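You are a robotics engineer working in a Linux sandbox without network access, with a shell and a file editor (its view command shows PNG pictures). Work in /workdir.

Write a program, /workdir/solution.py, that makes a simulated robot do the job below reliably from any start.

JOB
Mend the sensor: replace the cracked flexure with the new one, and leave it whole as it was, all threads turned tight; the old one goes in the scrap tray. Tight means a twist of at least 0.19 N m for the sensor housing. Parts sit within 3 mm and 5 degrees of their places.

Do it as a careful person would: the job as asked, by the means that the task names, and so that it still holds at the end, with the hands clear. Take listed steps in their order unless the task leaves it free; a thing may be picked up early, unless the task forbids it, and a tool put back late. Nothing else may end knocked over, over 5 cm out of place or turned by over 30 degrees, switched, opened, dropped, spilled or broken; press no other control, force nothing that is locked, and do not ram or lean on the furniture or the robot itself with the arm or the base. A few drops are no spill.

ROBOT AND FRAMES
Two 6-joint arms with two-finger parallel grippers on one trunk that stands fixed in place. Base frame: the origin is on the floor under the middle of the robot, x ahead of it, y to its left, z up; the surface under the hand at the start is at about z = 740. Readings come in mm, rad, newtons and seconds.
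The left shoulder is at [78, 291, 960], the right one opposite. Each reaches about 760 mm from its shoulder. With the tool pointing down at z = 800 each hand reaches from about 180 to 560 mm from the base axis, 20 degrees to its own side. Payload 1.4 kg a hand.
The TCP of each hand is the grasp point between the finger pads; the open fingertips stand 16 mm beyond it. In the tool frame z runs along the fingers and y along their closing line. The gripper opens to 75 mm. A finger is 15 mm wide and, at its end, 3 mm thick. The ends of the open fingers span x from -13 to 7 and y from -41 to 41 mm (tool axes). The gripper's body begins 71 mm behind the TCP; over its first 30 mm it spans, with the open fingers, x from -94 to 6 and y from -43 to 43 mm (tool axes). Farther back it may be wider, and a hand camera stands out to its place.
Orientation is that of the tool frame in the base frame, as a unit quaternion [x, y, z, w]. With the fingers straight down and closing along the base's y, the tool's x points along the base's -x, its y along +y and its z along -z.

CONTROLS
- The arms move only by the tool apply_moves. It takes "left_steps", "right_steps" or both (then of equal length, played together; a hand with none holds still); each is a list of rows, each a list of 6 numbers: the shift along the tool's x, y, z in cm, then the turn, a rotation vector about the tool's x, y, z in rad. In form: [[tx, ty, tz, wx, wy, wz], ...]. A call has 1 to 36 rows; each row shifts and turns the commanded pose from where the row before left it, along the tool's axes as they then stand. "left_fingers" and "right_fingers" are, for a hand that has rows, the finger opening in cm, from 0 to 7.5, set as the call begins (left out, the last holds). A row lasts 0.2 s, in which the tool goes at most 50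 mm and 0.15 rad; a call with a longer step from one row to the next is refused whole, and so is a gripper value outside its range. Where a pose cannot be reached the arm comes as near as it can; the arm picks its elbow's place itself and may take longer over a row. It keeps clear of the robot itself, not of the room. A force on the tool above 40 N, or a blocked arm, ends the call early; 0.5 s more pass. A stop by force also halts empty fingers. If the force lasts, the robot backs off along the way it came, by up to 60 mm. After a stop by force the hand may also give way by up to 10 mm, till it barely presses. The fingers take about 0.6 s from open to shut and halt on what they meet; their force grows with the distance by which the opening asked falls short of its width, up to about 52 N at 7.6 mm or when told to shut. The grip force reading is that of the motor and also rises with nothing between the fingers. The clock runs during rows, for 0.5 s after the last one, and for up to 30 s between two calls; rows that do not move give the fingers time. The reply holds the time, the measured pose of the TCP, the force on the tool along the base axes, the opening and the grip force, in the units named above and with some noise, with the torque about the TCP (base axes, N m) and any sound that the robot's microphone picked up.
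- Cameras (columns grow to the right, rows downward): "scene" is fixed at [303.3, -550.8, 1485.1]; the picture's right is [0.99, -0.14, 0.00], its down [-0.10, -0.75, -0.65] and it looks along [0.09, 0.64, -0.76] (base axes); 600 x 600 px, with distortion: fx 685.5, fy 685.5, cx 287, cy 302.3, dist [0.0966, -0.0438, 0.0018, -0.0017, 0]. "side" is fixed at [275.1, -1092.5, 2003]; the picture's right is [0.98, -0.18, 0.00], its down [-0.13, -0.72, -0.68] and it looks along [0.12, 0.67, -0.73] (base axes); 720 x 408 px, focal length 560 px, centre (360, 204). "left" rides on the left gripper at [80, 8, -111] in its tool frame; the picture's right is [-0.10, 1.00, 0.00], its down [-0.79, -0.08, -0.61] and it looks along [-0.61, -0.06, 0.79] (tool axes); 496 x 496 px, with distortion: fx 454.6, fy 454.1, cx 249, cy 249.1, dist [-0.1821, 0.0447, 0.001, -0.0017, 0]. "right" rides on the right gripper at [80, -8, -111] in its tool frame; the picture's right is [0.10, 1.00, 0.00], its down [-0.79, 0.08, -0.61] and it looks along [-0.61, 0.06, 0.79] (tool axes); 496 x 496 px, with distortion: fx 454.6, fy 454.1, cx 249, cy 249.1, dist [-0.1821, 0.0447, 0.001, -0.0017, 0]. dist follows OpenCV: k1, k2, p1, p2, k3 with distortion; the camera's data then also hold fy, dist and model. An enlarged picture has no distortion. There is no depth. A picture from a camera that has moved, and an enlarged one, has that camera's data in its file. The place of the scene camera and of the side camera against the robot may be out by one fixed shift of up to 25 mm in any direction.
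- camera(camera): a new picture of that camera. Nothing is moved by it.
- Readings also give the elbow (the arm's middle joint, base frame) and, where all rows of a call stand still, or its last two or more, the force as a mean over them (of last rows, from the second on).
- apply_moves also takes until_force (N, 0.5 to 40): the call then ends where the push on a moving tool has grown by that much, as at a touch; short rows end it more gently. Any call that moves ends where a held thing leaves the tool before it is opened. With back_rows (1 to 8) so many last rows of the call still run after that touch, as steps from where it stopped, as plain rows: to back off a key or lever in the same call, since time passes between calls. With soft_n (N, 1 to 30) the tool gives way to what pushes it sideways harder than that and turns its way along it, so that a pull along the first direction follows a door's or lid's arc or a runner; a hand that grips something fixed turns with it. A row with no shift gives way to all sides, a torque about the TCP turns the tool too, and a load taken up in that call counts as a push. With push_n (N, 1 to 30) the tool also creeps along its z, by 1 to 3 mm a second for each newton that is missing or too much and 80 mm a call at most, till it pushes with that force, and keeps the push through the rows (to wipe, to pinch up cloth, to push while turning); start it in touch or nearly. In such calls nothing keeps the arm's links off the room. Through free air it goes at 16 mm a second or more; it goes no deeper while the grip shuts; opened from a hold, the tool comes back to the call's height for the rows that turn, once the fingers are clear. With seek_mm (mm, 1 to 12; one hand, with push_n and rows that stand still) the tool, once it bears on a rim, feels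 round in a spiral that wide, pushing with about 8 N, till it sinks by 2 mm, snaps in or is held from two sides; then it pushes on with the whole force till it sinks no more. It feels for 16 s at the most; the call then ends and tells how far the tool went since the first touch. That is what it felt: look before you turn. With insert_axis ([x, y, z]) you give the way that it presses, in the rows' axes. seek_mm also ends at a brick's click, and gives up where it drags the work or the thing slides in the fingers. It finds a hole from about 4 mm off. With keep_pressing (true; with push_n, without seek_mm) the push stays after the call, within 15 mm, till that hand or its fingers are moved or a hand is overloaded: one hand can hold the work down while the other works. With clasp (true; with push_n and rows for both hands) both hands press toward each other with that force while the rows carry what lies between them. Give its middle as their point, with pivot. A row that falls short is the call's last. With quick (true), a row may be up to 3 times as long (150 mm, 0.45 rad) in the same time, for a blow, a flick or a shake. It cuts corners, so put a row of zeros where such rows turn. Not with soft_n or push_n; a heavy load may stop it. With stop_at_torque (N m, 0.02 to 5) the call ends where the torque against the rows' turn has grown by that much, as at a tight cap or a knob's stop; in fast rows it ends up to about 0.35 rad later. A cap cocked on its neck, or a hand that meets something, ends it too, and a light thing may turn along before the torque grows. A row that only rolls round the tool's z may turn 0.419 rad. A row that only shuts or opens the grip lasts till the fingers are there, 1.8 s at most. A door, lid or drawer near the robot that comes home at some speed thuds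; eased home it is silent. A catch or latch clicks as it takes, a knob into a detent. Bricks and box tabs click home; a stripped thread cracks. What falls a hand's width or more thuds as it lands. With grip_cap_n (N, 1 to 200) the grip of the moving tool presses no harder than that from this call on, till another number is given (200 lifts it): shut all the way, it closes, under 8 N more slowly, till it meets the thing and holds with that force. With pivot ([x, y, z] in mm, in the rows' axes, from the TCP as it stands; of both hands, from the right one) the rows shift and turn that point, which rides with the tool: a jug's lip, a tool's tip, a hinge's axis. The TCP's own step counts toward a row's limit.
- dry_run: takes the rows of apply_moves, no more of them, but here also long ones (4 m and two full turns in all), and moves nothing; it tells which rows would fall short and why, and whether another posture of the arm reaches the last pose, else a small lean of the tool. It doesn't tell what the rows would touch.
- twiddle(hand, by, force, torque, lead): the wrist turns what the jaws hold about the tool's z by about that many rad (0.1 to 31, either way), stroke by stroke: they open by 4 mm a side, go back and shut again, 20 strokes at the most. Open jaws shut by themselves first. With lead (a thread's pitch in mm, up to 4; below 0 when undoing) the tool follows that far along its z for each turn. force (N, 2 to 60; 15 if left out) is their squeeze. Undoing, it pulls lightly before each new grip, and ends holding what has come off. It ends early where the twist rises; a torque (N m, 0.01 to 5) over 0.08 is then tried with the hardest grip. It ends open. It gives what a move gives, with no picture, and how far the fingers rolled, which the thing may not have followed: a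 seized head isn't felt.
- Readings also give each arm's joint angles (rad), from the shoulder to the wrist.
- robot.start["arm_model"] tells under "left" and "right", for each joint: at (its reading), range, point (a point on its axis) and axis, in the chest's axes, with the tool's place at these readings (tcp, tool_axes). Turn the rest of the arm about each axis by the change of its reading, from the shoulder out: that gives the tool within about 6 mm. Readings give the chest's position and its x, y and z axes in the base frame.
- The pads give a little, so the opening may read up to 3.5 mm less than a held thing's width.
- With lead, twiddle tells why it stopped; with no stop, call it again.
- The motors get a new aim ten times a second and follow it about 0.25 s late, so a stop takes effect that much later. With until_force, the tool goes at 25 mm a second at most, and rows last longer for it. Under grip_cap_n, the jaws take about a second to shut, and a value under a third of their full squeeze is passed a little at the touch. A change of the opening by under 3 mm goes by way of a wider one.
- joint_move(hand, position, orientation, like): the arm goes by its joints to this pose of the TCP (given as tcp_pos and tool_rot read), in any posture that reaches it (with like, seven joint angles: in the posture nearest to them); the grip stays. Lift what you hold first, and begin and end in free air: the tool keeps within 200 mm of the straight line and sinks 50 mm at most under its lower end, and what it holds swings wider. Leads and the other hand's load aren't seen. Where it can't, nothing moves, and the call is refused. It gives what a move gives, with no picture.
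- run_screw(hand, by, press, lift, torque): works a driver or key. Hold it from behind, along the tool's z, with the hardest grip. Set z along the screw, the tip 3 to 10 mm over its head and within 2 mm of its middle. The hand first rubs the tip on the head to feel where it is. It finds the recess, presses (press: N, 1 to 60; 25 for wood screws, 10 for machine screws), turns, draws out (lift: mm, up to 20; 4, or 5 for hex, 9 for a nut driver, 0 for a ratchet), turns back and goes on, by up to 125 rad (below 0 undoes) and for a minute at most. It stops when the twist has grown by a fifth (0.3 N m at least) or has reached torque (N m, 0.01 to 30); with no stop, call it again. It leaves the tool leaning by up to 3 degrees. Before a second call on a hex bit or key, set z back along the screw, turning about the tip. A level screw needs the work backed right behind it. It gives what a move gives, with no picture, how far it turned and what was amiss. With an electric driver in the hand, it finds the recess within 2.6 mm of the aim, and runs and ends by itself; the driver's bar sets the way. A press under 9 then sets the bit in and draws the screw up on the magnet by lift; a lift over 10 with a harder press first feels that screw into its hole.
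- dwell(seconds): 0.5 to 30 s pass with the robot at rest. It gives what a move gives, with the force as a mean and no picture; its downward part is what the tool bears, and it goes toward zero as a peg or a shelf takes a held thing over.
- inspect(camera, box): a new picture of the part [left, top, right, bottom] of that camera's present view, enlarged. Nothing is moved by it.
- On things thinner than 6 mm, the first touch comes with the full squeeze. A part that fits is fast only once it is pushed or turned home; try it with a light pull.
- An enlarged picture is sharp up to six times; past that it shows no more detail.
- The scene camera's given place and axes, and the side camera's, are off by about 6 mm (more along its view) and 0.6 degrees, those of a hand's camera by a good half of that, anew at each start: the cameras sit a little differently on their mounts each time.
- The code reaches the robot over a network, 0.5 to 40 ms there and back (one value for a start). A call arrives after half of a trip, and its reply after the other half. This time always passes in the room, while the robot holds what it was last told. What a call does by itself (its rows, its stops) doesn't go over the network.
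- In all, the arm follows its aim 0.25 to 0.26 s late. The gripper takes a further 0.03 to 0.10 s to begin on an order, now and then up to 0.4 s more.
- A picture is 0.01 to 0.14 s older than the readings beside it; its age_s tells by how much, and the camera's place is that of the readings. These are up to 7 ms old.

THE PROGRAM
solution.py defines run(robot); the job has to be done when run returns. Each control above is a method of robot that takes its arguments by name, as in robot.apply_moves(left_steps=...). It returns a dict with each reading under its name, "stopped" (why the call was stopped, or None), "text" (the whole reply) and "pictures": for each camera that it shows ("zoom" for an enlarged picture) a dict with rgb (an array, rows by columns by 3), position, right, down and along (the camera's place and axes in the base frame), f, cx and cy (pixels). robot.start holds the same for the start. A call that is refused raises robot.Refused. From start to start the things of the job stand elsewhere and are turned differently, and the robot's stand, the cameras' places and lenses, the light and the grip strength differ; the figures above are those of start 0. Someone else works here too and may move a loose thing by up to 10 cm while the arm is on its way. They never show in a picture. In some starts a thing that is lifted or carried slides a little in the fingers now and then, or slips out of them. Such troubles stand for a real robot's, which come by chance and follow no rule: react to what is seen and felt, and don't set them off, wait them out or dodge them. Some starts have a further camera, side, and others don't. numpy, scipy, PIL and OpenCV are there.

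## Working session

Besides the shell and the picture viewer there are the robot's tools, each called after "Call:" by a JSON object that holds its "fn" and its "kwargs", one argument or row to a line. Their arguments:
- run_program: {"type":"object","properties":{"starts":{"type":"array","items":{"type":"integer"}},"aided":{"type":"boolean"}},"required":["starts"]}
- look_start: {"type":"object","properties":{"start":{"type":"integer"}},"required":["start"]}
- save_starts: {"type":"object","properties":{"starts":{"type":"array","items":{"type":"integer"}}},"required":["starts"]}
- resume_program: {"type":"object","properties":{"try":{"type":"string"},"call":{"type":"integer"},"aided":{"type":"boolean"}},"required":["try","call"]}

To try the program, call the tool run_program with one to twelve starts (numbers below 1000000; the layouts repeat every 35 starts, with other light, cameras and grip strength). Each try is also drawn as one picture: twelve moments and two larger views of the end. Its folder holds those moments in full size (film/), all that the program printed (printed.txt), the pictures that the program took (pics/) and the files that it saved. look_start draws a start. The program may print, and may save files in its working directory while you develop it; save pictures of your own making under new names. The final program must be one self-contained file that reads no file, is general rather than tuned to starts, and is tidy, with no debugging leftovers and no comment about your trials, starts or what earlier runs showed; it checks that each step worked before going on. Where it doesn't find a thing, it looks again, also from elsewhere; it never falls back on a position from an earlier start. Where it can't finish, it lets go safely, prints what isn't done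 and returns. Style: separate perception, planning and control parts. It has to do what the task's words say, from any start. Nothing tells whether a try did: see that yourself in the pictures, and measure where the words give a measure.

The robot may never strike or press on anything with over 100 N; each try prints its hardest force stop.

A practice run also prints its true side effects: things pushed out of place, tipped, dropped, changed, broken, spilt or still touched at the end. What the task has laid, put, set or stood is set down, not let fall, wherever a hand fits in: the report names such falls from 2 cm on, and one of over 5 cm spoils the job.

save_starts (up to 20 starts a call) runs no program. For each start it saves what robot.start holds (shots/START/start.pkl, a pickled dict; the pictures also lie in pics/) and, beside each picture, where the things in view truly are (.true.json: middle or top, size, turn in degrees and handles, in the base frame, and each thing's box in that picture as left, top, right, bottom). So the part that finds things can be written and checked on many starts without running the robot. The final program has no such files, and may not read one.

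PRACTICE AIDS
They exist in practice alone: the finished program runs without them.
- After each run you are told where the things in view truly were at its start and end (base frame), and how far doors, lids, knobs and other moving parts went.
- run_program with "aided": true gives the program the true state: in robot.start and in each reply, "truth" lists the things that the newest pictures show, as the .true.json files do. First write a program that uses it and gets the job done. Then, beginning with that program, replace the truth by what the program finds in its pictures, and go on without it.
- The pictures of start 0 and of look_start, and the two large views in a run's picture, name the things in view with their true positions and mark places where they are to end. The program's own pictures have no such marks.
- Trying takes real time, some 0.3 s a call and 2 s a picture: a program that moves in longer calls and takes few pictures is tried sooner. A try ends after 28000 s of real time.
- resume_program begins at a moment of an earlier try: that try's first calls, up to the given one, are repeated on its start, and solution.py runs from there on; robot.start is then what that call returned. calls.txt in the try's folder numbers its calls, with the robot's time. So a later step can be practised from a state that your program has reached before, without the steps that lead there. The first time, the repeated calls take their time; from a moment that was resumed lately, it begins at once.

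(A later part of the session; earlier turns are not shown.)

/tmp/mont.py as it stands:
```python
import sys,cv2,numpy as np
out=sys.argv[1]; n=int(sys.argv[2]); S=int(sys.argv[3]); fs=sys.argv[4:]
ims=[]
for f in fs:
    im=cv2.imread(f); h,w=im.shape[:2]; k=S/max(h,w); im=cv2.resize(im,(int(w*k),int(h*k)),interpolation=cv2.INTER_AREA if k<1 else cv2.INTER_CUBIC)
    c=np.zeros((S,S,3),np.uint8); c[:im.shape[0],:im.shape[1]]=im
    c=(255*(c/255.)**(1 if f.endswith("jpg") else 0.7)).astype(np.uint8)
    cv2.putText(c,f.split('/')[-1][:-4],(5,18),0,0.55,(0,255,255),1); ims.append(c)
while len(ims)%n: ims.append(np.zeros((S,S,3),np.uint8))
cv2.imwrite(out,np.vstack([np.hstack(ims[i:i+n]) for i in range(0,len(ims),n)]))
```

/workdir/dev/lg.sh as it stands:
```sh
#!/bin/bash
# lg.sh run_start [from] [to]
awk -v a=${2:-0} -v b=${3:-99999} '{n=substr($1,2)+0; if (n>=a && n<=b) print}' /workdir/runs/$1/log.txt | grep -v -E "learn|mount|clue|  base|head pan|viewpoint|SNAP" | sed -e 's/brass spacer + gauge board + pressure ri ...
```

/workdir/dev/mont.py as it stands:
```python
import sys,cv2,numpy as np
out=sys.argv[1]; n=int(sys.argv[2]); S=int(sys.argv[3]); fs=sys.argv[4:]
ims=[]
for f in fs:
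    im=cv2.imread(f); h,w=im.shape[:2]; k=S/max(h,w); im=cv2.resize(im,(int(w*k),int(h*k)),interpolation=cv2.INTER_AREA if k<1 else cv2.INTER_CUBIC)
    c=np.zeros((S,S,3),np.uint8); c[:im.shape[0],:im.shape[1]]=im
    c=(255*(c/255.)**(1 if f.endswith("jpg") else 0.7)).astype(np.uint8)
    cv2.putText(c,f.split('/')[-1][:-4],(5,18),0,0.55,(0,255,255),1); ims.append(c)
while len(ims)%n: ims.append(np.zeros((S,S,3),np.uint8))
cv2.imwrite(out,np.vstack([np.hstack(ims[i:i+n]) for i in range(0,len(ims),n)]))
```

```bash
cd /workdir; cat src/e_planning.py; sed -n 1,82p src/z_debug.py
```

```text
# ======================================================================== planning

PINCH, WRIST = np.array([-1.0, 0, 11]), np.array([-44.0, 0, -240])
FINGERTIP = [(-4, 0, 18), (5.8, 0, 18)]
FAR, NEAR = 70.0, 28.0  # how far back from a grasp the hand stops to look
YAWS, PITCHES = np.arange(36) * np.pi / 18, np.array([-0.5, -0.35, -0.2, 0.0, 0.2, 0.35, 0.55, 0.7])
SLANTS = np.array([-0.75, -0.68, -0.6, -0.5, -0.4, -0.15, 0.15, 0.5, 0.6, 0.7, 0.8, 0.9])  # pitches for fallen parts
ON_SIDE, OVERTURNED = 1.0, 2.2  # leans from which on a part counts as such
HOPELESS = 100.0
SHOULDERS = np.array([(60.0, -300, TABLE), (60.0, 300, TABLE)])  # as seen from above
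TRUNK = [Box((-300, -450, 0), (164, 450, 868)), *(Cylinder(60, 0, 1060, shoulder[:2]) for shoulder in SHOULDERS)]
# The hands keep to the bench round the sensor: off the wall at its left, the other work at its right,
# and the leaflets that lean behind it.
BOUNDS = [Box((-500, 440, 0), (900, 900, 900)), Box((-500, -900, 0), (900, -290, 50)),
          *(Box((170 + z / 2, -900, 0), (900, 900, z + 30)) for z in range(0, 270, 60))]


def hand_shape(gap):
    """The hand as points in the tool's frame, each with the radius of the matter round it."""
    z = np.array([17.5, 10, 3, -10, -22, -35, -45, -62])
    back = np.interp(-z, [-16.3, 10, 35, 45], [-4, -27, -58, -94])
    thick = np.interp(-z, [-16.3, 10, 62], [3.3, 7.5, 33])
    finger = np.vstack([np.c_[0 * z + 6, 0 * z, z], np.c_[0 * z + 6, thick, z], np.c_[back, 0 * z, z],
                        np.c_[back / 2, thick / 2, z]])
    shape = [(*point, 0) for side in (-1, 1) for point in on_finger(finger, gap, side)]
    shape += [(-86, y, -53, 9) for y in (-36, -12, 12, 36)]
    shape += [(x, y, -82, 15) for x in (-80, -55, -30, -5) for y in (-55, -28, 0, 28, 55)]
    shape += [(80, -10, -126, 23), (80, 10, -126, 23), (103, 0, -137, 8)]
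    shape += [(30, 0, -125, 30), (-44, 0, -150, 45), (-44, 0, -220, 45), (-100, 0, -180, 38)]
    return np.array(shape)


def load_shape(hand):
    if hand.load is None:
        return np.zeros((0, 4))
    points = apply(hand.held, np.vstack([hand.load.hull(), np.zeros(3)]))
    return np.c_[points, np.zeros(len(points))]


def spread_over(poses, shape):
    return shape[:, :3] @ poses[:, :3, :3].transpose(0, 2, 1) + poses[:, None, :3, 3]


def headroom(poses, shape, things, margins):
    """How far a shape at each pose could sink before it comes, by each margin, too near a thing or meets the table."""
    points = spread_over(poses, shape)
    low = points[..., 2] - shape[:, 3]
    room = np.tile(low.min(1) - TABLE, (len(margins), 1))
    for T, solids in things:
        local = apply(inv(T), points)
        for solid in solids:
            beside, over = solid.beside(local) - shape[:, 3], low - T[2, 3] - solid.top
            room = np.minimum(room, [np.where(beside < margin, over, np.inf).min(1) for margin in margins])
    return room


def grasp_of(part, yaw, pitch):
    """The tool's pose in the frame of a part that it holds."""
    T = tool_pose((0, 0, 0), yaw, pitch)
    return pose([*-apply(T, PINCH)[:2], part.tip - apply(T, FINGERTIP)[:, 2].min()]) @ T


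def grasps_of(part, T):
    """Grasps of a part at the pose T, a row for each way of gripping and a column for each of YAWS, and their prices.

    A part on its side or overturned is best taken aslant, so that the wrist can give it a quarter turn.
    """
    if lean_of(T) < ON_SIDE:
        rows, price = [grasp_of(part, 0, pitch) for pitch in PITCHES], 3 * np.abs(PITCHES - 0.25)[:, None] + 0 * YAWS
    elif lean_of(T) > OVERTURNED:
        rows = [part.overturned(np.eye(4)) @ grasp_of(part, 0, pitch) for pitch in SLANTS]
        price = 5 * np.abs(np.abs(SLANTS) - 0.7)[:, None] + 0 * YAWS
    else:
        frame = inv(T) @ upright(apply(T, part.middle) - part.tip * UP, np.arctan2(T[1, 2], T[0, 2]))
        ways = np.array(list(itertools.product((6.0, 4.0, 2.0), (0, np.pi), SLANTS)))
        rows = [frame @ raised(grasp_of(part, yaw, pitch), -depth) for depth, yaw, pitch in ways]
        rows = [raised(grasp, max(0, 2.5 - apply(grasp, FINGERTIP)[:, 2].min())) for grasp in rows]
        price = (5 * np.abs(np.abs(ways[:, 2]) - 0.7) + 1.5 * (6 - ways[:, 0]))[:, None] + HOPELESS * (YAWS > 0)
    return np.array([[upright((0, 0, 0), yaw) @ grasp for yaw in YAWS] for grasp in rows]), price


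class Site:
    """A place for a pile: its pose T there, and how deep it slides in. price makes a site less welcome."""

    def __init__(self, kind, T, depth=0.0, price=0.0):
        self.kind, self.T, self.depth, self.price = kind, T, depth, price

    @property
    def mouth(self):
        return self.T[2, 3] + self.depth

    def above(self, rise):
        """The site of a part that is so much higher up in the pile."""
        return Site(self.kind, raised(self.T, rise), max(0, self.depth - rise))

    def aslant(self, part, way, tilt, back=0.0):
        """The site for a part that comes down on its edge, high on the side of way, and tips flat when let go."""
        place = self.T[:3, 3] - back * way + part.body.radius * np.sin(tilt) * UP
        T = upright(place, np.arctan2(way[1], way[0])) @ pose(R=rot([0, -tilt, 0]))
        return Site(self.kind, T, self.depth, self.price + 2 + 5 * tilt)

    def variants(self, part):
        """The site and, for a part that is taken up from its side, those that need less of a turn."""
        return [self, *(self.aslant(part, way, 0.6) for way in circle(1.0, 8) if part is not STYLUS)]

    def turns(self, pile):
        """The columns of YAWS by which a pile may be turned here. A stack goes back on the pins as it was."""
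        if self.kind == "base" and pile.foot.pinned:
            return [0] if len(pile.parts) > 1 else [0, len(YAWS) // 2]
        return list(range(len(YAWS)))


class Bench:
    """What is known of the table and the things on it."""

    STEP, HALF = 5.0, 420.0

    def __init__(self, base):
        self.base, self.tower, self.piles = base, list(AS_FOUND), [Pile([NEW], None)]
        self.tray = self.spares = None
        self.unscrewed, self.tight = 0.0, True  # the housing: its turn from the tight seat, and whether that was felt
        ticks = np.arange(-self.HALF, self.HALF + 1, self.STEP)
        self.cells = np.stack(np.meshgrid(ticks, ticks, [0], indexing="ij"), -1)[:, :, 0] + base[:3, 3]
        self.bare = np.zeros(self.cells.shape[:2], bool)

    def pile_of(self, part):
        return next((pile for pile in self.piles if part in pile.parts), None)

    def seat(self, part):
        """Where a part goes on the base; the housing only gets to the start of its thread."""
        height = part.seat + THREAD_LENGTH * (part is HOUSING)
        mouth = HOUSING.seat + HOUSING.height if part is STYLUS else PIN_TOP
        return Site("base", raised(self.base, height), mouth - height)

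    def site(self, kind):
        if kind == "tray":
            return Site(kind, raised(self.tray, TRAY_FLOOR), TRAY_WALL - TRAY_FLOOR)
        return Site(kind, self.spares @ pose([*SOCKET.xy, SOCKET.low]), SOCKET.high - SOCKET.low)

    def tray_sites(self):
        """The tray's middle and, for an arm that hardly reaches it, nearer places where a ring comes down aslant."""
        middle, ways = self.site("tray"), unit(self.tray[:3, 3] - SHOULDERS)
        return [middle, *(middle.aslant(OLD, way, tilt, 45 * tilt) for way in ways for tilt in (0.2, 0.35))]

    def fixtures(self):
        """Poses and solids of the base, the tray and the spares board, as far as they are found."""
        found = [(self.base, [*PLATE, COLLAR, BOSS, *PINS, *stacked(self.tower, 0)[0]]),
                 (self.tray, TRAY), (self.spares, [SPARES, SOCKET])]
        return [(at_height(T, TABLE), solids) for T, solids in found if T is not None]

    def floor(self, point):
        """The height of the table, or of the fixture on it, under a point."""
        tops = [solids[0].top for T, solids in self.fixtures() if solids[0].beside(apply(inv(T), point)) < 0]
        return TABLE + max(tops, default=0)

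    def grounded(self, pile, T):
        """The pose T of a pile, raised onto what it rests on if it was measured lower."""
        hull = apply(T, pile.hull())
        lowest = hull[hull[:, 2].argmin()]
        return raised(T, max(0, min(self.floor(lowest), self.floor(T[:3, 3])) - lowest[2] - 1))

    def occupied(self, pile, T):
        """Whether the base, or another ring, is known to be where this ring would be at T."""
        middle = apply(T, pile.foot.middle)
        top = TABLE + max([BOSS.top, *(part.seat + part.height for part in self.tower if part.pinned)])
        rings = [apply(other.T @ other.place_of(part), part.middle) for other in self.piles if other.T is not None
                 for part in other.parts if part.pinned and part not in pile.parts]
        in_base = BOSS.beside(middle - self.base[:3, 3]) < 0 and middle[2] < top - 1
        return pile.foot.pinned and (in_base or any(norm(ring - middle) < 6 for ring in rings))

    def astray(self):
        """The piles that lie on the base, and the rings that don't lie flat on the table, the highest first."""
        def propped(pile):
            underside = pile.T[2, 3] + pile.foot.body.radius * np.sin(lean_of(pile.T))
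            high = pile.fallen and underside > self.floor(pile.T[:3, 3]) + 7
            return pile.foot.pinned and (high or lean_of(pile.T) > ON_SIDE)

        piles = sorted((pile for pile in self.piles if pile.T is not None), key=lambda pile: -pile.T[2, 3])
        return [pile for pile in piles if apart(pile.T, self.base) < 60 or propped(pile)]

    def things(self, but=None):
        """Poses and solids of all that is known, or feared, to stand on the table."""
        things = self.fixtures()
        for pile in (pile for pile in self.piles if pile is not but):
            for T in [site.T for site in pile.hints] if pile.T is None else [self.grounded(pile, pile.T)]:
                hull, middle = apply(T, pile.hull()), apply(T, pile.height / 2 * UP) * [1, 1, 0]
                radius = np.linalg.norm((hull - middle)[:, :2], axis=1).max()
                things.append((pose(middle), [Cylinder(radius, 0, hull[:, 2].max())]))
        return things

    def away_from(self, point):
        return np.linalg.norm((self.cells - point)[..., :2], axis=2)

    def on_table(self, point):
        """Whether bare table or known things surround a point, as they don't a picture on the leaflet."""
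        around = np.abs(self.away_from(point) - 50) < 10
        return around.any() and (self.bare | (self.beside_things() < 14))[around].mean() > 0.3

    def beside_things(self):
        return np.min([solid.beside(apply(inv(T), self.cells)) for T, solids in self.things() for solid in solids], 0)

    def room_in(self, cells):
        return cv2.distanceTransform(cells.astype(np.uint8), cv2.DIST_L2, 5) * self.STEP

    def strangeness(self, points):
        """How much of each row of points hangs low over cells that show neither bare table nor a known thing."""
        room = self.room_in(self.bare | (self.beside_things() < 14))
        ij = np.clip(np.round((points - self.cells[0, 0])[..., :2] / self.STEP), 0, len(room) - 1).astype(int)
        return ((room[ij[..., 0], ij[..., 1]] < 8) * np.exp((TABLE - points[..., 2]) / 25)).sum(1)

    def free_spots(self):
        """Roomy spots on the table near the base, the best first."""
        room = np.minimum(self.room_in(self.bare), self.beside_things() - 8)
        price = self.away_from(self.base[:3, 3]) / 100 + np.maximum(62 - room, 0) / 8 + HOPELESS * (room < 34)
        price += np.maximum(265 - self.cells[..., 0], 0) / 25  # near the robot
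        behind, left, _ = np.moveaxis(apply(inv(self.base), self.cells), -1, 0)
        price += np.maximum(behind, 0) / 100 + np.maximum(-left - 190, 0) / 15  # near the leaflet or the other work
        price += np.maximum(np.min([self.away_from(shoulder) for shoulder in SHOULDERS], 0) - 480, 0) / 40
        if self.tray is not None:  # a hand that reaches far comes in low, and needs a free lane
            way = min(self.tray[:3, 3] - SHOULDERS, key=norm)
            price += 4 * (norm(way) > 540) * (self.away_from(self.tray[:3, 3] - 140 * unit(way)) < 85)
        return [Site("table", pose(self.cells[i, j]), price=-value)
                for _, i, j, value in peaks(-price[None], 14, 9) if -value < HOPELESS]


class Planner:
    """Chooses hands, grasps, viewpoints and ways."""

    def __init__(self, hands, bench=None):
        self.hands, self.bench, self.failed = hands, bench, []

    def home(self, hand):
        return hand.trunk @ tool_pose([330, hand.chain.shoulder[1], 1130], 0.0, 0.8)

    def things(self, hand, but=None):
        return [(hand.trunk, TRUNK), *(self.bench.things(but) if self.bench else [])]

    def bounds(self):
        return [(self.bench.base, BOUNDS)] if self.bench else []

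    def strain(self, hand, poses, shape, but=None, clear=1.2):
        """What speaks against each pose: joints near their limits, the other arm's side, things, past failures."""
        readings, margin = hand.as_read(poses)
        strain = np.where(margin < 0.06, HOPELESS, 12 * np.maximum(0.35 - margin, 0) ** 1.5)
        strain += np.maximum(-np.sign(hand.chain.shoulder[1]) * poses[:, 1, 3] - 110, 0) / 50
        kept = strain < HOPELESS
        if kept.any():
            tight = headroom(poses[kept], shape, self.things(hand, but), (3, 8, 15)) < clear
            against = headroom(readings[kept], shape[shape[:, 3] > 0], [(np.eye(4), TRUNK)], (4,))[0] < 10
            outside = headroom(poses[kept], shape, self.bounds(), (-30, -15, 0, 15, 30)) < clear
            strain[kept] += [HOPELESS, 2, 0.7] @ tight + HOPELESS * against + [4, 3, 2, 1, 0.5] @ outside
        failures = sum(closeness(poses, T, 90, 0.3) for side, T in self.failed if side == hand.side)
        return strain + 5 * failures + HOPELESS * (failures > 1.4)

    def cost(self, hand, pile, T, grasps, depth):
        """The cost of each grasp for working on a pile at the pose T, coming, looking and going included."""
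        shape, tools = hand_shape(pile.opening), T @ grasps
        cost = self.strain(hand, tools, shape, pile)
        for stations in (backed(tools, FAR), raised(tools, depth + 25)):
            kept = cost < HOPELESS
            if kept.any():
                cost[kept] = np.maximum(cost[kept], self.strain(hand, stations[kept], shape, pile))
        target, eyes = apply(T, pile.foot.body.high * UP), (backed(tools, 40) @ hand.mount)[:, :3, 3]
        for frame, solids in self.bench.things(pile):
            local = apply(inv(frame), target)
            screens = [solid for solid in solids if solid.beside(local) > 22 and solid.top > local[2] + 15]
            cost += 5 * ~in_sight(apply(inv(frame), eyes), local, screens, 12)
        return cost + 0.5 * self.bench.strangeness(spread_over(tools, shape))

    def taking(self, hand, pile):
        """The table of grasps for a pile where it lies, and that of their costs."""
        T = self.bench.grounded(pile, pile.T)
        grasps, cost = grasps_of(pile.foot, T)
        cost[cost < HOPELESS] += self.cost(hand, pile, T, grasps[cost < HOPELESS], pile.depth)
        rows = np.argsort(cost.min(1))[:max(1, min(12, (cost.min(1) < HOPELESS).sum()))]
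        return grasps[rows], cost[rows]

    def hems_in(self, other, pile):
        """Whether the pile would be much harder to take if the other one were on the bench too."""
        without = min(self.taking(hand, pile)[1].min() for hand in self.hands)
        self.bench.piles.append(other)
        beside = min(self.taking(hand, pile)[1].min() for hand in self.hands)
        self.bench.piles.remove(other)
        note('hems in', without, beside)  #D
        return beside > without + 2.5

    def choose_grasp(self, pile, sites, busy):
        """The hand and the grasp that serve best both to take the pile and to bring it to one of the sites."""
        best = (HOPELESS, None, None)
        for hand in self.hands:
            grasps, take = self.taking(hand, pile)
            grasps = grasps.reshape(-1, 4, 4)
            for site in sites if take.min() < best[0] else ():
                bring = self.cost(hand, pile, self.bench.grounded(pile, site.T), grasps, site.depth)
                bring = np.min([np.roll(bring.reshape(take.shape), -turn, 1) for turn in site.turns(pile)], 0)
                total = (take + bring).ravel() + site.price + 2.0 * (hand is not busy)
                best = min(best, (total.min(), hand, grasps[total.argmin()]), key=lambda choice: choice[0])
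        note('grasp', pile.name, best[0], best[1] and best[1].side, best[1] and np.degrees(np.arcsin(-best[2][2, 0])))  #D
        return best[1:]

    def prone_sites(self, part, spots):
        """Ways to lay a part on its side, priced by how well it could then be taken anew and stood up.

        The part may come down a little aslant, as it tips the rest of the way by itself.
        """
        pile, aslant = Pile([part], None, fallen=True), pose(part.middle) @ part.tilted(-0.15)
        sites = [Site("table", spun(spot.T, yaw) @ part.prone, price=40.0) for spot in spots for yaw in YAWS[::3]]
        goals = [self.bench.site("spares")] if part is STYLUS else [*spots[0].variants(part), *spots[1:]]
        grasps, price = grasps_of(part, sites[0].T)
        for hand in self.hands:
            bring = [self.cost(hand, pile, goal.T, grasps.reshape(-1, 4, 4), goal.depth) for goal in goals]
            bring = np.min(bring, 0).reshape(price.shape).min(1) + price[:, 0]
            useful = bring < HOPELESS
            for site in sites if useful.any() else ():
                site.price = min(site.price, *self.cost(hand, pile, site.T, grasps[useful, 0], 0) + bring[useful])
        return [Site("table", site.T @ aslant, price=site.price) for site in sites]

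    def choose_site(self, hand, sites, yaw=None):
        """The site for what the hand holds, and by how much the pile is to be turned in it."""
        pile, best = hand.load, (HOPELESS, None, None)
        for site in sites:
            turns = YAWS[site.turns(pile)]
            grasps = np.array([spun(pose(3 * UP), turn) for turn in turns]) @ inv(hand.held)
            cost = self.cost(hand, pile, self.bench.grounded(pile, site.T), grasps, site.depth) + site.price
            cost += 0.3 * np.abs(wrap(yaw_of(site.T @ grasps) - (yaw_of(hand.pose) if yaw is None else yaw)))
            best = min(best, (cost.min(), site, turns[cost.argmin()]), key=lambda choice: choice[0])
        note('site', pile.name, best[0], best[1] and (best[1].kind, best[1].T[:3, 3], best[2]))  #D
        return best[1:]

    def choose_arc(self, hands, busy):
        """The hand, the pitch and the widest range of yaws for turning the housing."""
        seat, pile, best = self.bench.seat(HOUSING), Pile([HOUSING], None), (0.0, None, 0.0, 0.0, 0.0)
        for hand, pitch in itertools.product(hands, (0.0, 0.2, 0.35)):
            yaws = hand.chain.bearing(seat.T[:3, 3]) + np.arange(-24, 25) * 0.1
            grasps = np.array([grasp_of(HOUSING, yaw, pitch) for yaw in yaws])
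            cost = self.cost(hand, pile, pose(seat.T[:3, 3]), grasps, seat.depth)
            for good, run in itertools.groupby(range(len(yaws)), lambda k: cost[k] < min(cost.min() + 1.3, HOPELESS)):
                run = list(run)
                worth = (min(len(run), 36) - 3 * cost[run].mean() - 8 * abs(pitch - 0.2) - 6 * (hand is not busy))
                if good and len(run) > 12 and worth + HOPELESS > best[0]:
                    spare = max(0, len(run) - 36) * 0.05
                    best = (worth + HOPELESS, hand, pitch, yaws[run[0]] + spare, yaws[run[-1]] - spare)
        if best[1] is None:
            raise Trouble("no hand has room to turn the housing")
        note('arc', best[0], best[1].side, *best[2:])  #D
        return best[1:]

    def viewpoint(self, hand, target, distance, swing=0.0, pitch=0.15):
        """A tool pose that has the target ahead of the fingers, turned by about swing from the arm's bearing."""
        ahead = apply(hand.mount, distance * unit(np.array([0.28, -0.34, 1] if hand.load else [0, -0.22, 1])))
        options = np.array(list(itertools.product(np.arange(-6, 7) * 0.3, (-0.5, -0.3, -0.1, 0.05, 0.2, 0.35, 0.5))))
        bearing = hand.chain.bearing(target)
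        poses = np.array([tool_pose(target, bearing + yaw, lean) for yaw, lean in options]) @ pose(-ahead)
        shape = np.vstack([hand_shape(75), load_shape(hand)])
        cost = self.strain(hand, poses, shape, clear=20 if hand.load else 35)
        cost += HOPELESS * (headroom(poses, shape, self.bounds(), (10,))[0] < 15)
        cost += np.abs(options[:, 0] - swing) + 3 * np.abs(options[:, 1] - pitch)
        cost += [20 * ~in_sight(target[None], eye, TRUNK, 10)[0] for eye in (poses @ hand.mount)[:, :3, 3]]
        return poses[cost.argmin()], cost.min()

    def routes(self, hand, goal):
        """Ways to the goal, the most direct first. A load stays as low as the things under it allow."""
        start, loaded = hand.pose, hand.load is not None
        pace, beside, over = (16, 18, 14) if loaded else (30, 28, 25)
        shape = np.vstack([hand_shape(hand.gap), load_shape(hand)])
        middle = (start[:3, 3] + goal[:3, 3]) / 2
        middle[0], middle[2] = np.clip(middle[0], 300, 400), max(middle[2], 860)
        via, routes = tool_pose(middle, hand.chain.bearing(middle), 0.25), []
        direct = [np.array(sweep(hand, start, goal, pivot, pace)) for pivot in (np.zeros(3), WRIST)]
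        for poses in direct * loaded:
            poses[1:-1, 2, 3] = min(start[2, 3], goal[2, 3])
        round_about = [np.array(sweep(hand, start, via, pivot, pace) + sweep(hand, via, goal, pivot, pace))
                       for pivot in (np.zeros(3), WRIST)]
        for rank, poses in enumerate([*direct, hand.chain.between(start, goal, pace), *round_about]):
            robot, *others = self.things(hand) + self.bounds()
            room = np.minimum(headroom(poses, shape, [robot], (2,)) + 8, headroom(poses, shape, others, (beside,)))[0]
            z = poses[:, 2, 3] + np.maximum(over - room, 0)
            steps = np.abs(np.arange(len(z)) - np.arange(len(z))[:, None])
            poses[:, 2, 3] = (z - 1.5 * pace * np.maximum(steps - 1, 0)).max(1)
            plain = np.array([*line(start, poses[0], pace), *poses, *line(poses[-1], goal, pace)])
            way = np.array([*hand.eased(hand.within_reach(plain[:-1])), goal])
            lean = np.linalg.norm(rotvec(way[:, :3, :3] @ plain[:, :3, :3].transpose(0, 2, 1)), axis=1).max()
            margin = hand.as_read(way[1:])[1].min() if z.max() < 1200 and lean < 0.6 else -np.inf
            routes.append((min(margin, 0.05) - 0.01 * lean - 1e-3 * (rank > 1) - 1e-5 * len(way), way))
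        return [way for margin, way in sorted(routes, key=lambda route: -route[0]) if margin > -0.1]


def sweep(hand, A, B, pivot, pace):
    """Poses from A to B: the tool's point pivot goes straight, and the wrist turns the way round that it can."""
    bearings = [hand.chain.bearing(T[:3, 3]) for T in (A, B)]
    yaws = [bearing + wrap(yaw_of(T) - bearing) for T, bearing in zip((A, B), bearings)]
    A, B = (pose(apply(T, pivot), rot(-yaw * UP) @ T[:3, :3]) for T, yaw in zip((A, B), yaws))
    way, turn = offset(A, B), yaws[1] - yaws[0]
    count = int(max(1, norm(way[:3]) / pace, np.hypot(turn, norm(way[3:])) / 0.12)) + 1
    return [displaced(displaced(A, way * s), np.r_[0, 0, 0, 0, 0, yaws[0] + turn * s]) @ pose(-pivot)
            for s in np.linspace(0, 1, count + 1)]


import pickle, os, time
np.set_printoptions(precision=2, suppress=True, linewidth=200)
CALLS = [0]; CLOCK = [0]; DEG = np.array([1, 1, 1, 57.3, 57.3, 57.3]); RESUME = None; T0 = time.time(); SHOWN = [0]
def note(*a):
    with open('log.txt', 'a') as f: f.write(f'[{CALLS[0]} {CLOCK[0]:.0f}s {time.time() - T0:.0f}] ' + ' '.join(f'{x:.2f}' if isinstance(x, (float, np.floating)) else str(x) for x in a).replace('np.float64', '').replace('array', '') + '\n')
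def trace(h, aims, options):
    r = h.reply
    extra = [l for l in r.get('text', '').split('\n') if not l.startswith(('time_s', 'left_', 'right_', 'chest', 'left joints', 'right joints', 'truth', 'stops so far', 'stopped in'))]
    with open('trace.txt', 'a') as f:
        f.write(f"[{CALLS[0]} {CLOCK[0]:.0f}s] {h.side[0]} n={len(aims)} {' '.join(f'{k[-7:]}={v:.2g}' for k, v in options.items())} p={h.pose[:3,3].round(1)} lag={(offset(h.aim,h.reading)*DEG).round(1)} yaw={np.degrees(yaw_of(h.pose)):.0f} F={r[h.side+'_force']} T={r[h.side+'_torque']} gap={h.gap} {(r.get('stopped') or '')[:110]} {' | '.join(extra)}\n")
    if any(extra) : note('  TEXT', ' | '.join(extra)[:300])
class Counted:
    def __init__(s, robot):
        s._r = robot; s.start = robot.start; s.Refused = robot.Refused; s.truth = {}; s.eat(robot.start)
    def eat(s, r):
        for t in r.get('truth') or []:
            if 'centre' in t: s.truth[t['name']] = t
    def __getattr__(s, n):
        def f(**k):
            CALLS[0] += 1; r = getattr(s._r, n)(**k); CLOCK[0] = r.get('time_s', CLOCK[0]); s.eat(r)
            return r
        return f
def truth_of(robot, pile, T, fresh=False):
    if not robot.truth: return ''
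    if fresh: robot.camera(camera='scene')
    t = robot.truth.get({'housing': 'sensor housing'}.get(pile.foot.name, pile.foot.name)); S = robot.truth.get('_base')
    if t is None: return ''
    return f"TRUTH {t['centre']} yaw {t['yaw']} tilt {t['tilt']}" + ('' if T is None else f" mine {apply(T, pile.foot.height / 2 * UP).round(1)} yaw {np.degrees(yaw_of(T)):.0f} lean {np.degrees(lean_of(T)):.1f}")
def snapshot(robot, tag):
    r = robot.camera(camera='scene'); show(View(r['pictures']['scene']), tag)
    note('SNAP', [(n, t['centre'], t['tilt']) for n, t in robot.truth.items() if any(k in n for k in ('flex', 'brass', 'gauge', 'pressure', 'housing', 'stylus'))])
def show(view, tag, *fits):
    os.makedirs('dbg', exist_ok=True); SHOWN[0] += 1
    im = cv2.resize((255 * (view.rgb[:, :, ::-1] / 255.) ** 0.7).astype(np.uint8), None, fx=1.5, fy=1.5, interpolation=cv2.INTER_CUBIC)
    for f in fits:
        if f is None or not hasattr(f, 'points'): continue
        for (u, v), g in zip(view.project(apply(f.T, f.points)), f.good):
            cv2.circle(im, (int(((u + .5) * 1.5 - .5) * 16), int(((v + .5) * 1.5 - .5) * 16)), 13, (0, 255, 0) if g else (0, 0, 255), -1, cv2.LINE_AA, 4)
    cv2.imwrite(f'dbg/{CALLS[0]:04d}_{SHOWN[0]:03d}_{tag}.jpg', im, [1, 85])
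def keep(view, tag, **more):
    os.makedirs('views', exist_ok=True); d = dict(view.__dict__); d.pop('image')
    for k in ('rgb', 'blocked'): d[k] = cv2.imencode('.png', d[k])[1]
    pickle.dump((d, more), open(f'views/{CALLS[0]:04d}_{tag}.pkl', 'wb'))
def kept(path):
    d, more = pickle.load(open(path, 'rb')); v = View.__new__(View); v.__dict__.update(d)
    v.rgb, v.blocked = cv2.imdecode(d['rgb'], -1), cv2.imdecode(d['blocked'], -1)
    v.image = balanced(cv2.GaussianBlur(np.sqrt(v.rgb.astype(np.float32) / 255), (0, 0), 0.7)); v.ground = np.median(v.image[:v.size[1] // 2:4, ::4], (0, 1)); return v, more
PARTS = dict(OLD=OLD, NEW=NEW, SPACER=SPACER, GAUGE=GAUGE, CLAMP=CLAMP, HOUSING=HOUSING, STYLUS=STYLUS)
class _P(pickle.Pickler):
    def persistent_id(s, o):
        if isinstance(o, Counted): return 'robot'
        if isinstance(o, Part): return [k for k, p in PARTS.items() if p is o][0]
        if isinstance(o, type) and globals().get(o.__name__) is o and o.__module__ == Counted.__module__: return o.__name__
def checkpoint(state, tag):
    os.makedirs('states', exist_ok=True)
    for h in state.hands: h.reply = None
    with open(f'states/{tag}.pkl', 'wb') as f: _P(f).dump((CALLS[0], state))
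def restore(robot, path):
    class U(pickle.Unpickler):
        def persistent_load(s, k): return robot if k == 'robot' else globals()[k]
    CALLS[0], state = U(open(path, 'rb')).load(); return state
def resumed(robot):
    job = restore(robot, RESUME)
    for h in job.hands:
        if h.side + '_tcp_pos' in robot.start: h.read(robot.start)
    return job

INJECT = {}; SEEN = {}
def inject(job, hand, goal):
    name = hand.load.foot.name; SEEN[name] = SEEN.get(name, 0) + 1
    plan = INJECT[int(abs(job.robot.start['left_tcp_pos'][0]) * 10) % len(INJECT)] if INJECT else {}
    if (name, SEEN[name]) not in plan: return
    rng = np.random.default_rng(int(abs(goal[0, 3]) * 1000)); hand.start_afresh()
    aims = hand.aims(job.planner.routes(hand, goal)[0]); k = int(len(aims) * rng.uniform(*plan[name, SEEN[name]]))
    pile, gap = hand.load, hand.gap
    hand.play(aims[:max(k, 1)]); hand.load = None
    note('INJECT', name, hand.pose[:3, 3])
    try: hand.play(aims[k:k + 3], gap + 5); hand.play([hand.aim] * 5); hand.close(25)
    finally: hand.load = pile
    raise Trouble('injected drop')
```

```bash
cd /workdir; dev/lg.sh 044_start145 | grep -E "observe|TROUBLE|STEP" | cut -c1-200 | head -70; ls runs/044_start145/dbg | grep observe | head -40
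```

```text
[0] === STEP ['OLD', 'S', 'G', 'C', 'housing', 'stylus'] [('NEW', None)] [None, None]
[14] observe NEW 0.94 238 [-0.67 -0.04 0.92 0.66 -0.04 0.24] 
[20] === STEP ['OLD', 'S', 'G', 'C', 'housing', 'stylus'] [('NEW', ([333.8, 183.1, 740.1]))] [None, None]
[34] === STEP ['OLD', 'S', 'G', 'C', 'housing'] [('NEW', ([333.8, 183.1, 740.1]))] ['stylus', None]
[47] observe stylus 0.95 101 [-1.49 -1.91 3.03 -0.62 -1.04 0.02] 
[47] === STEP ['OLD', 'S', 'G', 'C', 'housing'] [('NEW', ([333.8, 183.1, 740.1])), ('stylus', ([ 415.6, -128.7, 748.8]))] [None, None]
[92] === STEP ['OLD', 'S', 'G', 'C'] [('NEW', ([333.8, 183.1, 740.1])), ('stylus', ([ 415.6, -128.7, 748.8]))] ['housing', None]
[100] observe housing 0.86 164 [-0.04 -0.45 -1.22 0.62 0.35 -0.03] 
[100] === STEP ['OLD', 'S', 'G', 'C'] [('NEW', ([333.8, 183.1, 740.1])), ('stylus', ([ 415.6, -128.7, 748.8])), ('housing', ([279.9, -13.3, 739. ]))] [None, None]
[110] === STEP ['OLD'] [('NEW', ([333.8, 183.1, 740.1])), ('stylus', ([ 415.6, -128.7, 748.8])), ('housing', ([279.9, -13.3, 739. ]))] ['STACK', None]
[118] observe STACK 0.73 241 [ 0.42 0.74 -0.92 0.05 -0.28 -0.97] 
[118] === STEP ['OLD'] [('NEW', ([333.8, 183.1, 740.1])), ('stylus', ([ 415.6, -128.7, 748.8])), ('housing', ([279.9, -13.3, 739. ])), ('STACK', ([276.6, 92.9, 740.7]))] [None, None]
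[128] === STEP [] [('NEW', ([333.8, 183.1, 740.1])), ('stylus', ([ 415.6, -128.7, 748.8])), ('housing', ([279.9, -13.3, 739. ])), ('STACK', ([276.6, 92.9, 740.7]))] ['OLD', None]
[136] observe OLD 0.95 241 [ 0.3 -1.64 0.42 1.21 -0.44 0.27] 
[136] === STEP [] [('NEW', ([333.8, 183.1, 740.1])), ('stylus', ([ 415.6, -128.7, 748.8])), ('housing', ([279.9, -13.3, 739. ])), ('STACK', ([276.6, 92.9, 740.7])), ('OLD', ([458. , 196.6, 744.4]))] [
[139] observe NEW 0.95 241 [ 0.7 -0.27 -0.54 -0.13 0.24 -0.22] 
[141] observe NEW 0.94 239 [-0.56 0.69 0.32 0.21 -0.24 0.05] 
[143] observe NEW 0.98 247 [-0.64 -0.81 0.15 -0.11 -0.41 0.03] 
[146] === STEP [] [('stylus', ([ 415.6, -128.7, 748.8])), ('housing', ([279.9, -13.3, 739. ])), ('STACK', ([276.6, 92.9, 740.7])), ('OLD', ([458. , 196.6, 744.4]))] ['NEW', None]
[157] observe NEW 0.90 229 [ 1.5 0.05 -0.6 -1.15 -0.31 -0.13] 
[157] === STEP ['NEW'] [('stylus', ([ 415.6, -128.7, 748.8])), ('housing', ([279.9, -13.3, 739. ])), ('STACK', ([276.6, 92.9, 740.7])), ('OLD', ([458. , 196.6, 744.4]))] [None, None]
[160] observe STACK 0.58 228 [ 0.1 0.08 -0.16 -0.58 -0.26 1.19] 
[160] !!! TROUBLE the STACK is not where it was 
[160] === STEP ['NEW'] [('stylus', ([ 415.6, -128.7, 748.8])), ('housing', ([279.9, -13.3, 739. ])), ('OLD', ([458. , 196.6, 744.4])), ('C', None), ('G', None), ('S', None)] [None, None]
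[166] observe C 0.88 169 [ 0.94 -0.47 -2.52 -0.56 -1.91 0.71] 
[169] observe S 0.94 51 [-0.13 0.08 -0.69 -1.17 0.52 0.77] 
[169] === STEP ['NEW'] [('stylus', ([ 415.6, -128.7, 748.8])), ('housing', ([279.9, -13.3, 739. ])), ('OLD', ([458. , 196.6, 744.4])), ('C', ([276.6, 93.3, 761.7])), ('G', None), ('S', ([277.7, 93.2, 
[172] observe C 0.79 91 [ 0.17 -0.49 0.96 -0.58 1.11 -0.6 ] 
[174] observe C 0.78 97 [-0.62 -0.12 -0.4 -0.64 0.09 0.19] 
[176] observe C 0.80 103 [-0.41 -0.63 0.03 -0. 0.08 -0.76] 
[182] === STEP ['NEW'] [('stylus', ([ 415.6, -128.7, 748.8])), ('housing', ([279.9, -13.3, 739. ])), ('OLD', ([458. , 196.6, 744.4])), ('G', None), ('S', ([277.7, 93.2, 736.8]))] ['C', None]
[190] observe C 0.65 125 [ 0.51 1.3 0.55 -0.06 0.56 -0.23] 
[190] === STEP ['NEW'] [('stylus', ([ 415.6, -128.7, 748.8])), ('housing', ([279.9, -13.3, 739. ])), ('OLD', ([458. , 196.6, 744.4])), ('G', None), ('S', ([277.7, 93.2, 736.8])), ('C', ([321. , 193.3,
[196] observe G 0.89 49 [ 1.83 -1.84 -4.48 -0.25 -0.26 0.6 ] 
[196] === STEP ['NEW'] [('stylus', ([ 415.6, -128.7, 748.8])), ('housing', ([279.9, -13.3, 739. ])), ('OLD', ([458. , 196.6, 744.4])), ('G', ([276.9, 92.9, 749.2])), ('S', ([277.7, 93.2, 736.8])), ('C
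[199] observe G 1.00 36 [-0.56 -0.26 2.1 0.52 0.26 0.08] 
[199] !!! TROUBLE the G is not where it was 
[199] === STEP ['NEW'] [('stylus', ([ 415.6, -128.7, 748.8])), ('housing', ([279.9, -13.3, 739. ])), ('OLD', ([458. , 196.6, 744.4])), ('S', ([277.7, 93.2, 736.8])), ('C', ([321. , 193.3, 740.6])), ('
[205] observe G 0.92 45 [ 0.61 0.84 -0.27 -0.04 -0.67 1.75] 
[205] === STEP ['NEW'] [('stylus', ([ 415.6, -128.7, 748.8])), ('housing', ([279.9, -13.3, 739. ])), ('OLD', ([458. , 196.6, 744.4])), ('S', ([277.7, 93.2, 736.8])), ('C', ([321. , 193.3, 740.6])), ('
[208] observe G 0.84 41 [ -2.89 0.8 3.07 -4.93 -3.96 -38.09] 
[208] !!! TROUBLE the G lies otherwise than was thought 
[208] === STEP ['NEW'] [('stylus', ([ 415.6, -128.7, 748.8])), ('housing', ([279.9, -13.3, 739. ])), ('OLD', ([458. , 196.6, 744.4])), ('S', ([277.7, 93.2, 736.8])), ('C', ([321. , 193.3, 740.6])), ('
[211] observe G 1.00 40 [ -0.25 1.34 1.8 4.87 4.09 -44.94] 
[211] !!! TROUBLE the G lies otherwise than was thought 
[211] === STEP ['NEW'] [('stylus', ([ 415.6, -128.7, 748.8])), ('housing', ([279.9, -13.3, 739. ])), ('OLD', ([458. , 196.6, 744.4])), ('S', ([277.7, 93.2, 736.8])), ('C', ([321. , 193.3, 740.6])), ('
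[214] observe G 0.73 43 [ 0.32 -1.85 -1.81 -2.32 -0.96 -0.83] 
[216] observe G 0.76 51 [-0.51 -0.65 0.13 -2.91 -0.18 -0.09] 
[218] observe G 0.63 55 [ 0.57 0.86 0.99 -1.48 0.67 0.92] 
[223] === STEP ['NEW'] [('stylus', ([ 415.6, -128.7, 748.8])), ('housing', ([279.9, -13.3, 739. ])), ('OLD', ([458. , 196.6, 744.4])), ('S', ([277.7, 93.2, 736.8])), ('C', ([321. , 193.3, 740.6]))] ['
[231] observe G 0.83 178 [ 0. 1.42 -0.2 -0.27 -0.42 -0.54] 
[231] === STEP ['NEW'] [('stylus', ([ 415.6, -128.7, 748.8])), ('housing', ([279.9, -13.3, 739. ])), ('OLD', ([458. , 196.6, 744.4])), ('S', ([277.7, 93.2, 736.8])), ('C', ([321. , 193.3, 740.6])), ('
[248] observe S 0.82 158 [-4.86 1.4 5.7 -0.66 -1.21 -1.33] 
[250] observe S 0.80 153 [-0.97 -0.36 0.55 -0.02 0.37 -0.33] 
[252] observe S 0.79 150 [-0.5 -0.66 0.36 -0.19 0.2 1.32] 
[257] === STEP ['NEW'] [('stylus', ([ 415.6, -128.7, 748.8])), ('housing', ([279.9, -13.3, 739. ])), ('OLD', ([458. , 196.6, 744.4])), ('C', ([321. , 193.3, 740.6])), ('G', ([371.6, 339.9, 738.3]))] [
[267] observe S 0.82 156 [ 1.55 0.08 0.13 0.42 -0.74 -2.34] 
[267] === STEP ['NEW', 'S'] [('stylus', ([ 415.6, -128.7, 748.8])), ('housing', ([279.9, -13.3, 739. ])), ('OLD', ([458. , 196.6, 744.4])), ('C', ([321. , 193.3, 740.6])), ('G', ([371.6, 339.9, 738.3]
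[272] observe G 0.83 175 [-0.65 0.57 -0.28 0.93 0.01 0.49] 
[274] observe G 0.76 162 [ 0.04 -0.61 0.49 0.34 -0.31 -0.35] 
[276] observe G 0.78 166 [-0.38 -1.21 0.63 -0.09 0.06 -0.81] 
[281] === STEP ['NEW', 'S'] [('stylus', ([ 415.6, -128.7, 748.8])), ('housing', ([279.9, -13.3, 739. ])), ('OLD', ([458. , 196.6, 744.4])), ('C', ([321. , 193.3, 740.6]))] ['G', None]
[291] observe G 0.75 160 [-1.3 -1.84 1.46 0.38 0.62 1.15] 
[291] === STEP ['NEW', 'S', 'G'] [('stylus', ([ 415.6, -128.7, 748.8])), ('housing', ([279.9, -13.3, 739. ])), ('OLD', ([458. , 196.6, 744.4])), ('C', ([321. , 193.3, 740.6]))] [None, None]
[294] observe C 0.82 157 [-0.46 -0.34 -0.03 0.33 -0.09 -0.43] 
[296] observe C 0.03 6 [-2.19 -1.53 -0.05 0.31 0.44 2.4 ] 
[296] !!! TROUBLE the C is not where it was 
[296] === STEP ['NEW', 'S', 'G'] [('stylus', ([ 415.6, -128.7, 748.8])), ('housing', ([279.9, -13.3, 739. ])), ('OLD', ([458. , 196.6, 744.4])), ('C', None)] [None, None]
[302] observe C 0.83 158 [-0.06 -0.82 -0.87 -0.85 -1.04 0.3 ] 
[302] === STEP ['NEW', 'S', 'G'] [('stylus', ([ 415.6, -128.7, 748.8])), ('housing', ([279.9, -13.3, 739. ])), ('OLD', ([458. , 196.6, 744.4])), ('C', ([264.6, 158.3, 740.7]))] [None, None]
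0014_014_observe.jpg
0047_031_observe.jpg
0100_044_observe.jpg
0118_053_observe.jpg
0136_063_observe.jpg
0139_065_observe.jpg
0141_067_observe.jpg
0143_069_observe.jpg
0157_077_observe.jpg
0160_079_observe.jpg
0166_088_observe.jpg
0169_092_observe.jpg
0172_094_observe.jpg
0174_096_observe.jpg
0176_098_observe.jpg
0190_104_observe.jpg
0196_109_observe.jpg
0199_111_observe.jpg
0205_116_observe.jpg
0208_118_observe.jpg
0211_120_observe.jpg
0214_122_observe.jpg
0216_124_observe.jpg
0218_126_observe.jpg
0231_132_observe.jpg
0248_138_observe.jpg
0250_140_observe.jpg
0252_142_observe.jpg
0267_150_observe.jpg
0272_152_observe.jpg
0274_154_observe.jpg
0276_156_observe.jpg
0291_164_observe.jpg
0294_166_observe.jpg
0296_168_observe.jpg
0302_173_observe.jpg
0305_175_observe.jpg
0307_177_observe.jpg
0309_179_observe.jpg
0327_187_observe.jpg
```

```bash
cd /workdir; dev/lg.sh 044_start147 | grep -E "observe OLD"; ls runs/044_start147/dbg | grep observe | head -12; python dev/mont.py /tmp/m.png 3 600 runs/044_start145/dbg/0136_063_observe.jpg runs/044_start145/dbg/0160_079_observe.jpg $(ls runs/044_start147/dbg/*observe.jpg | sed -n 5,5p)
```

```text
[148] observe OLD 0.94 238 [ 1.14 1.13 1.78 -0.44 -0.39 0.39] 
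0017_016_observe.jpg
0055_036_observe.jpg
0112_049_observe.jpg
0130_058_observe.jpg
0148_068_observe.jpg
0151_070_observe.jpg
0153_072_observe.jpg
0155_074_observe.jpg
0169_082_observe.jpg
0172_084_observe.jpg
0174_086_observe.jpg
0176_088_observe.jpg
```

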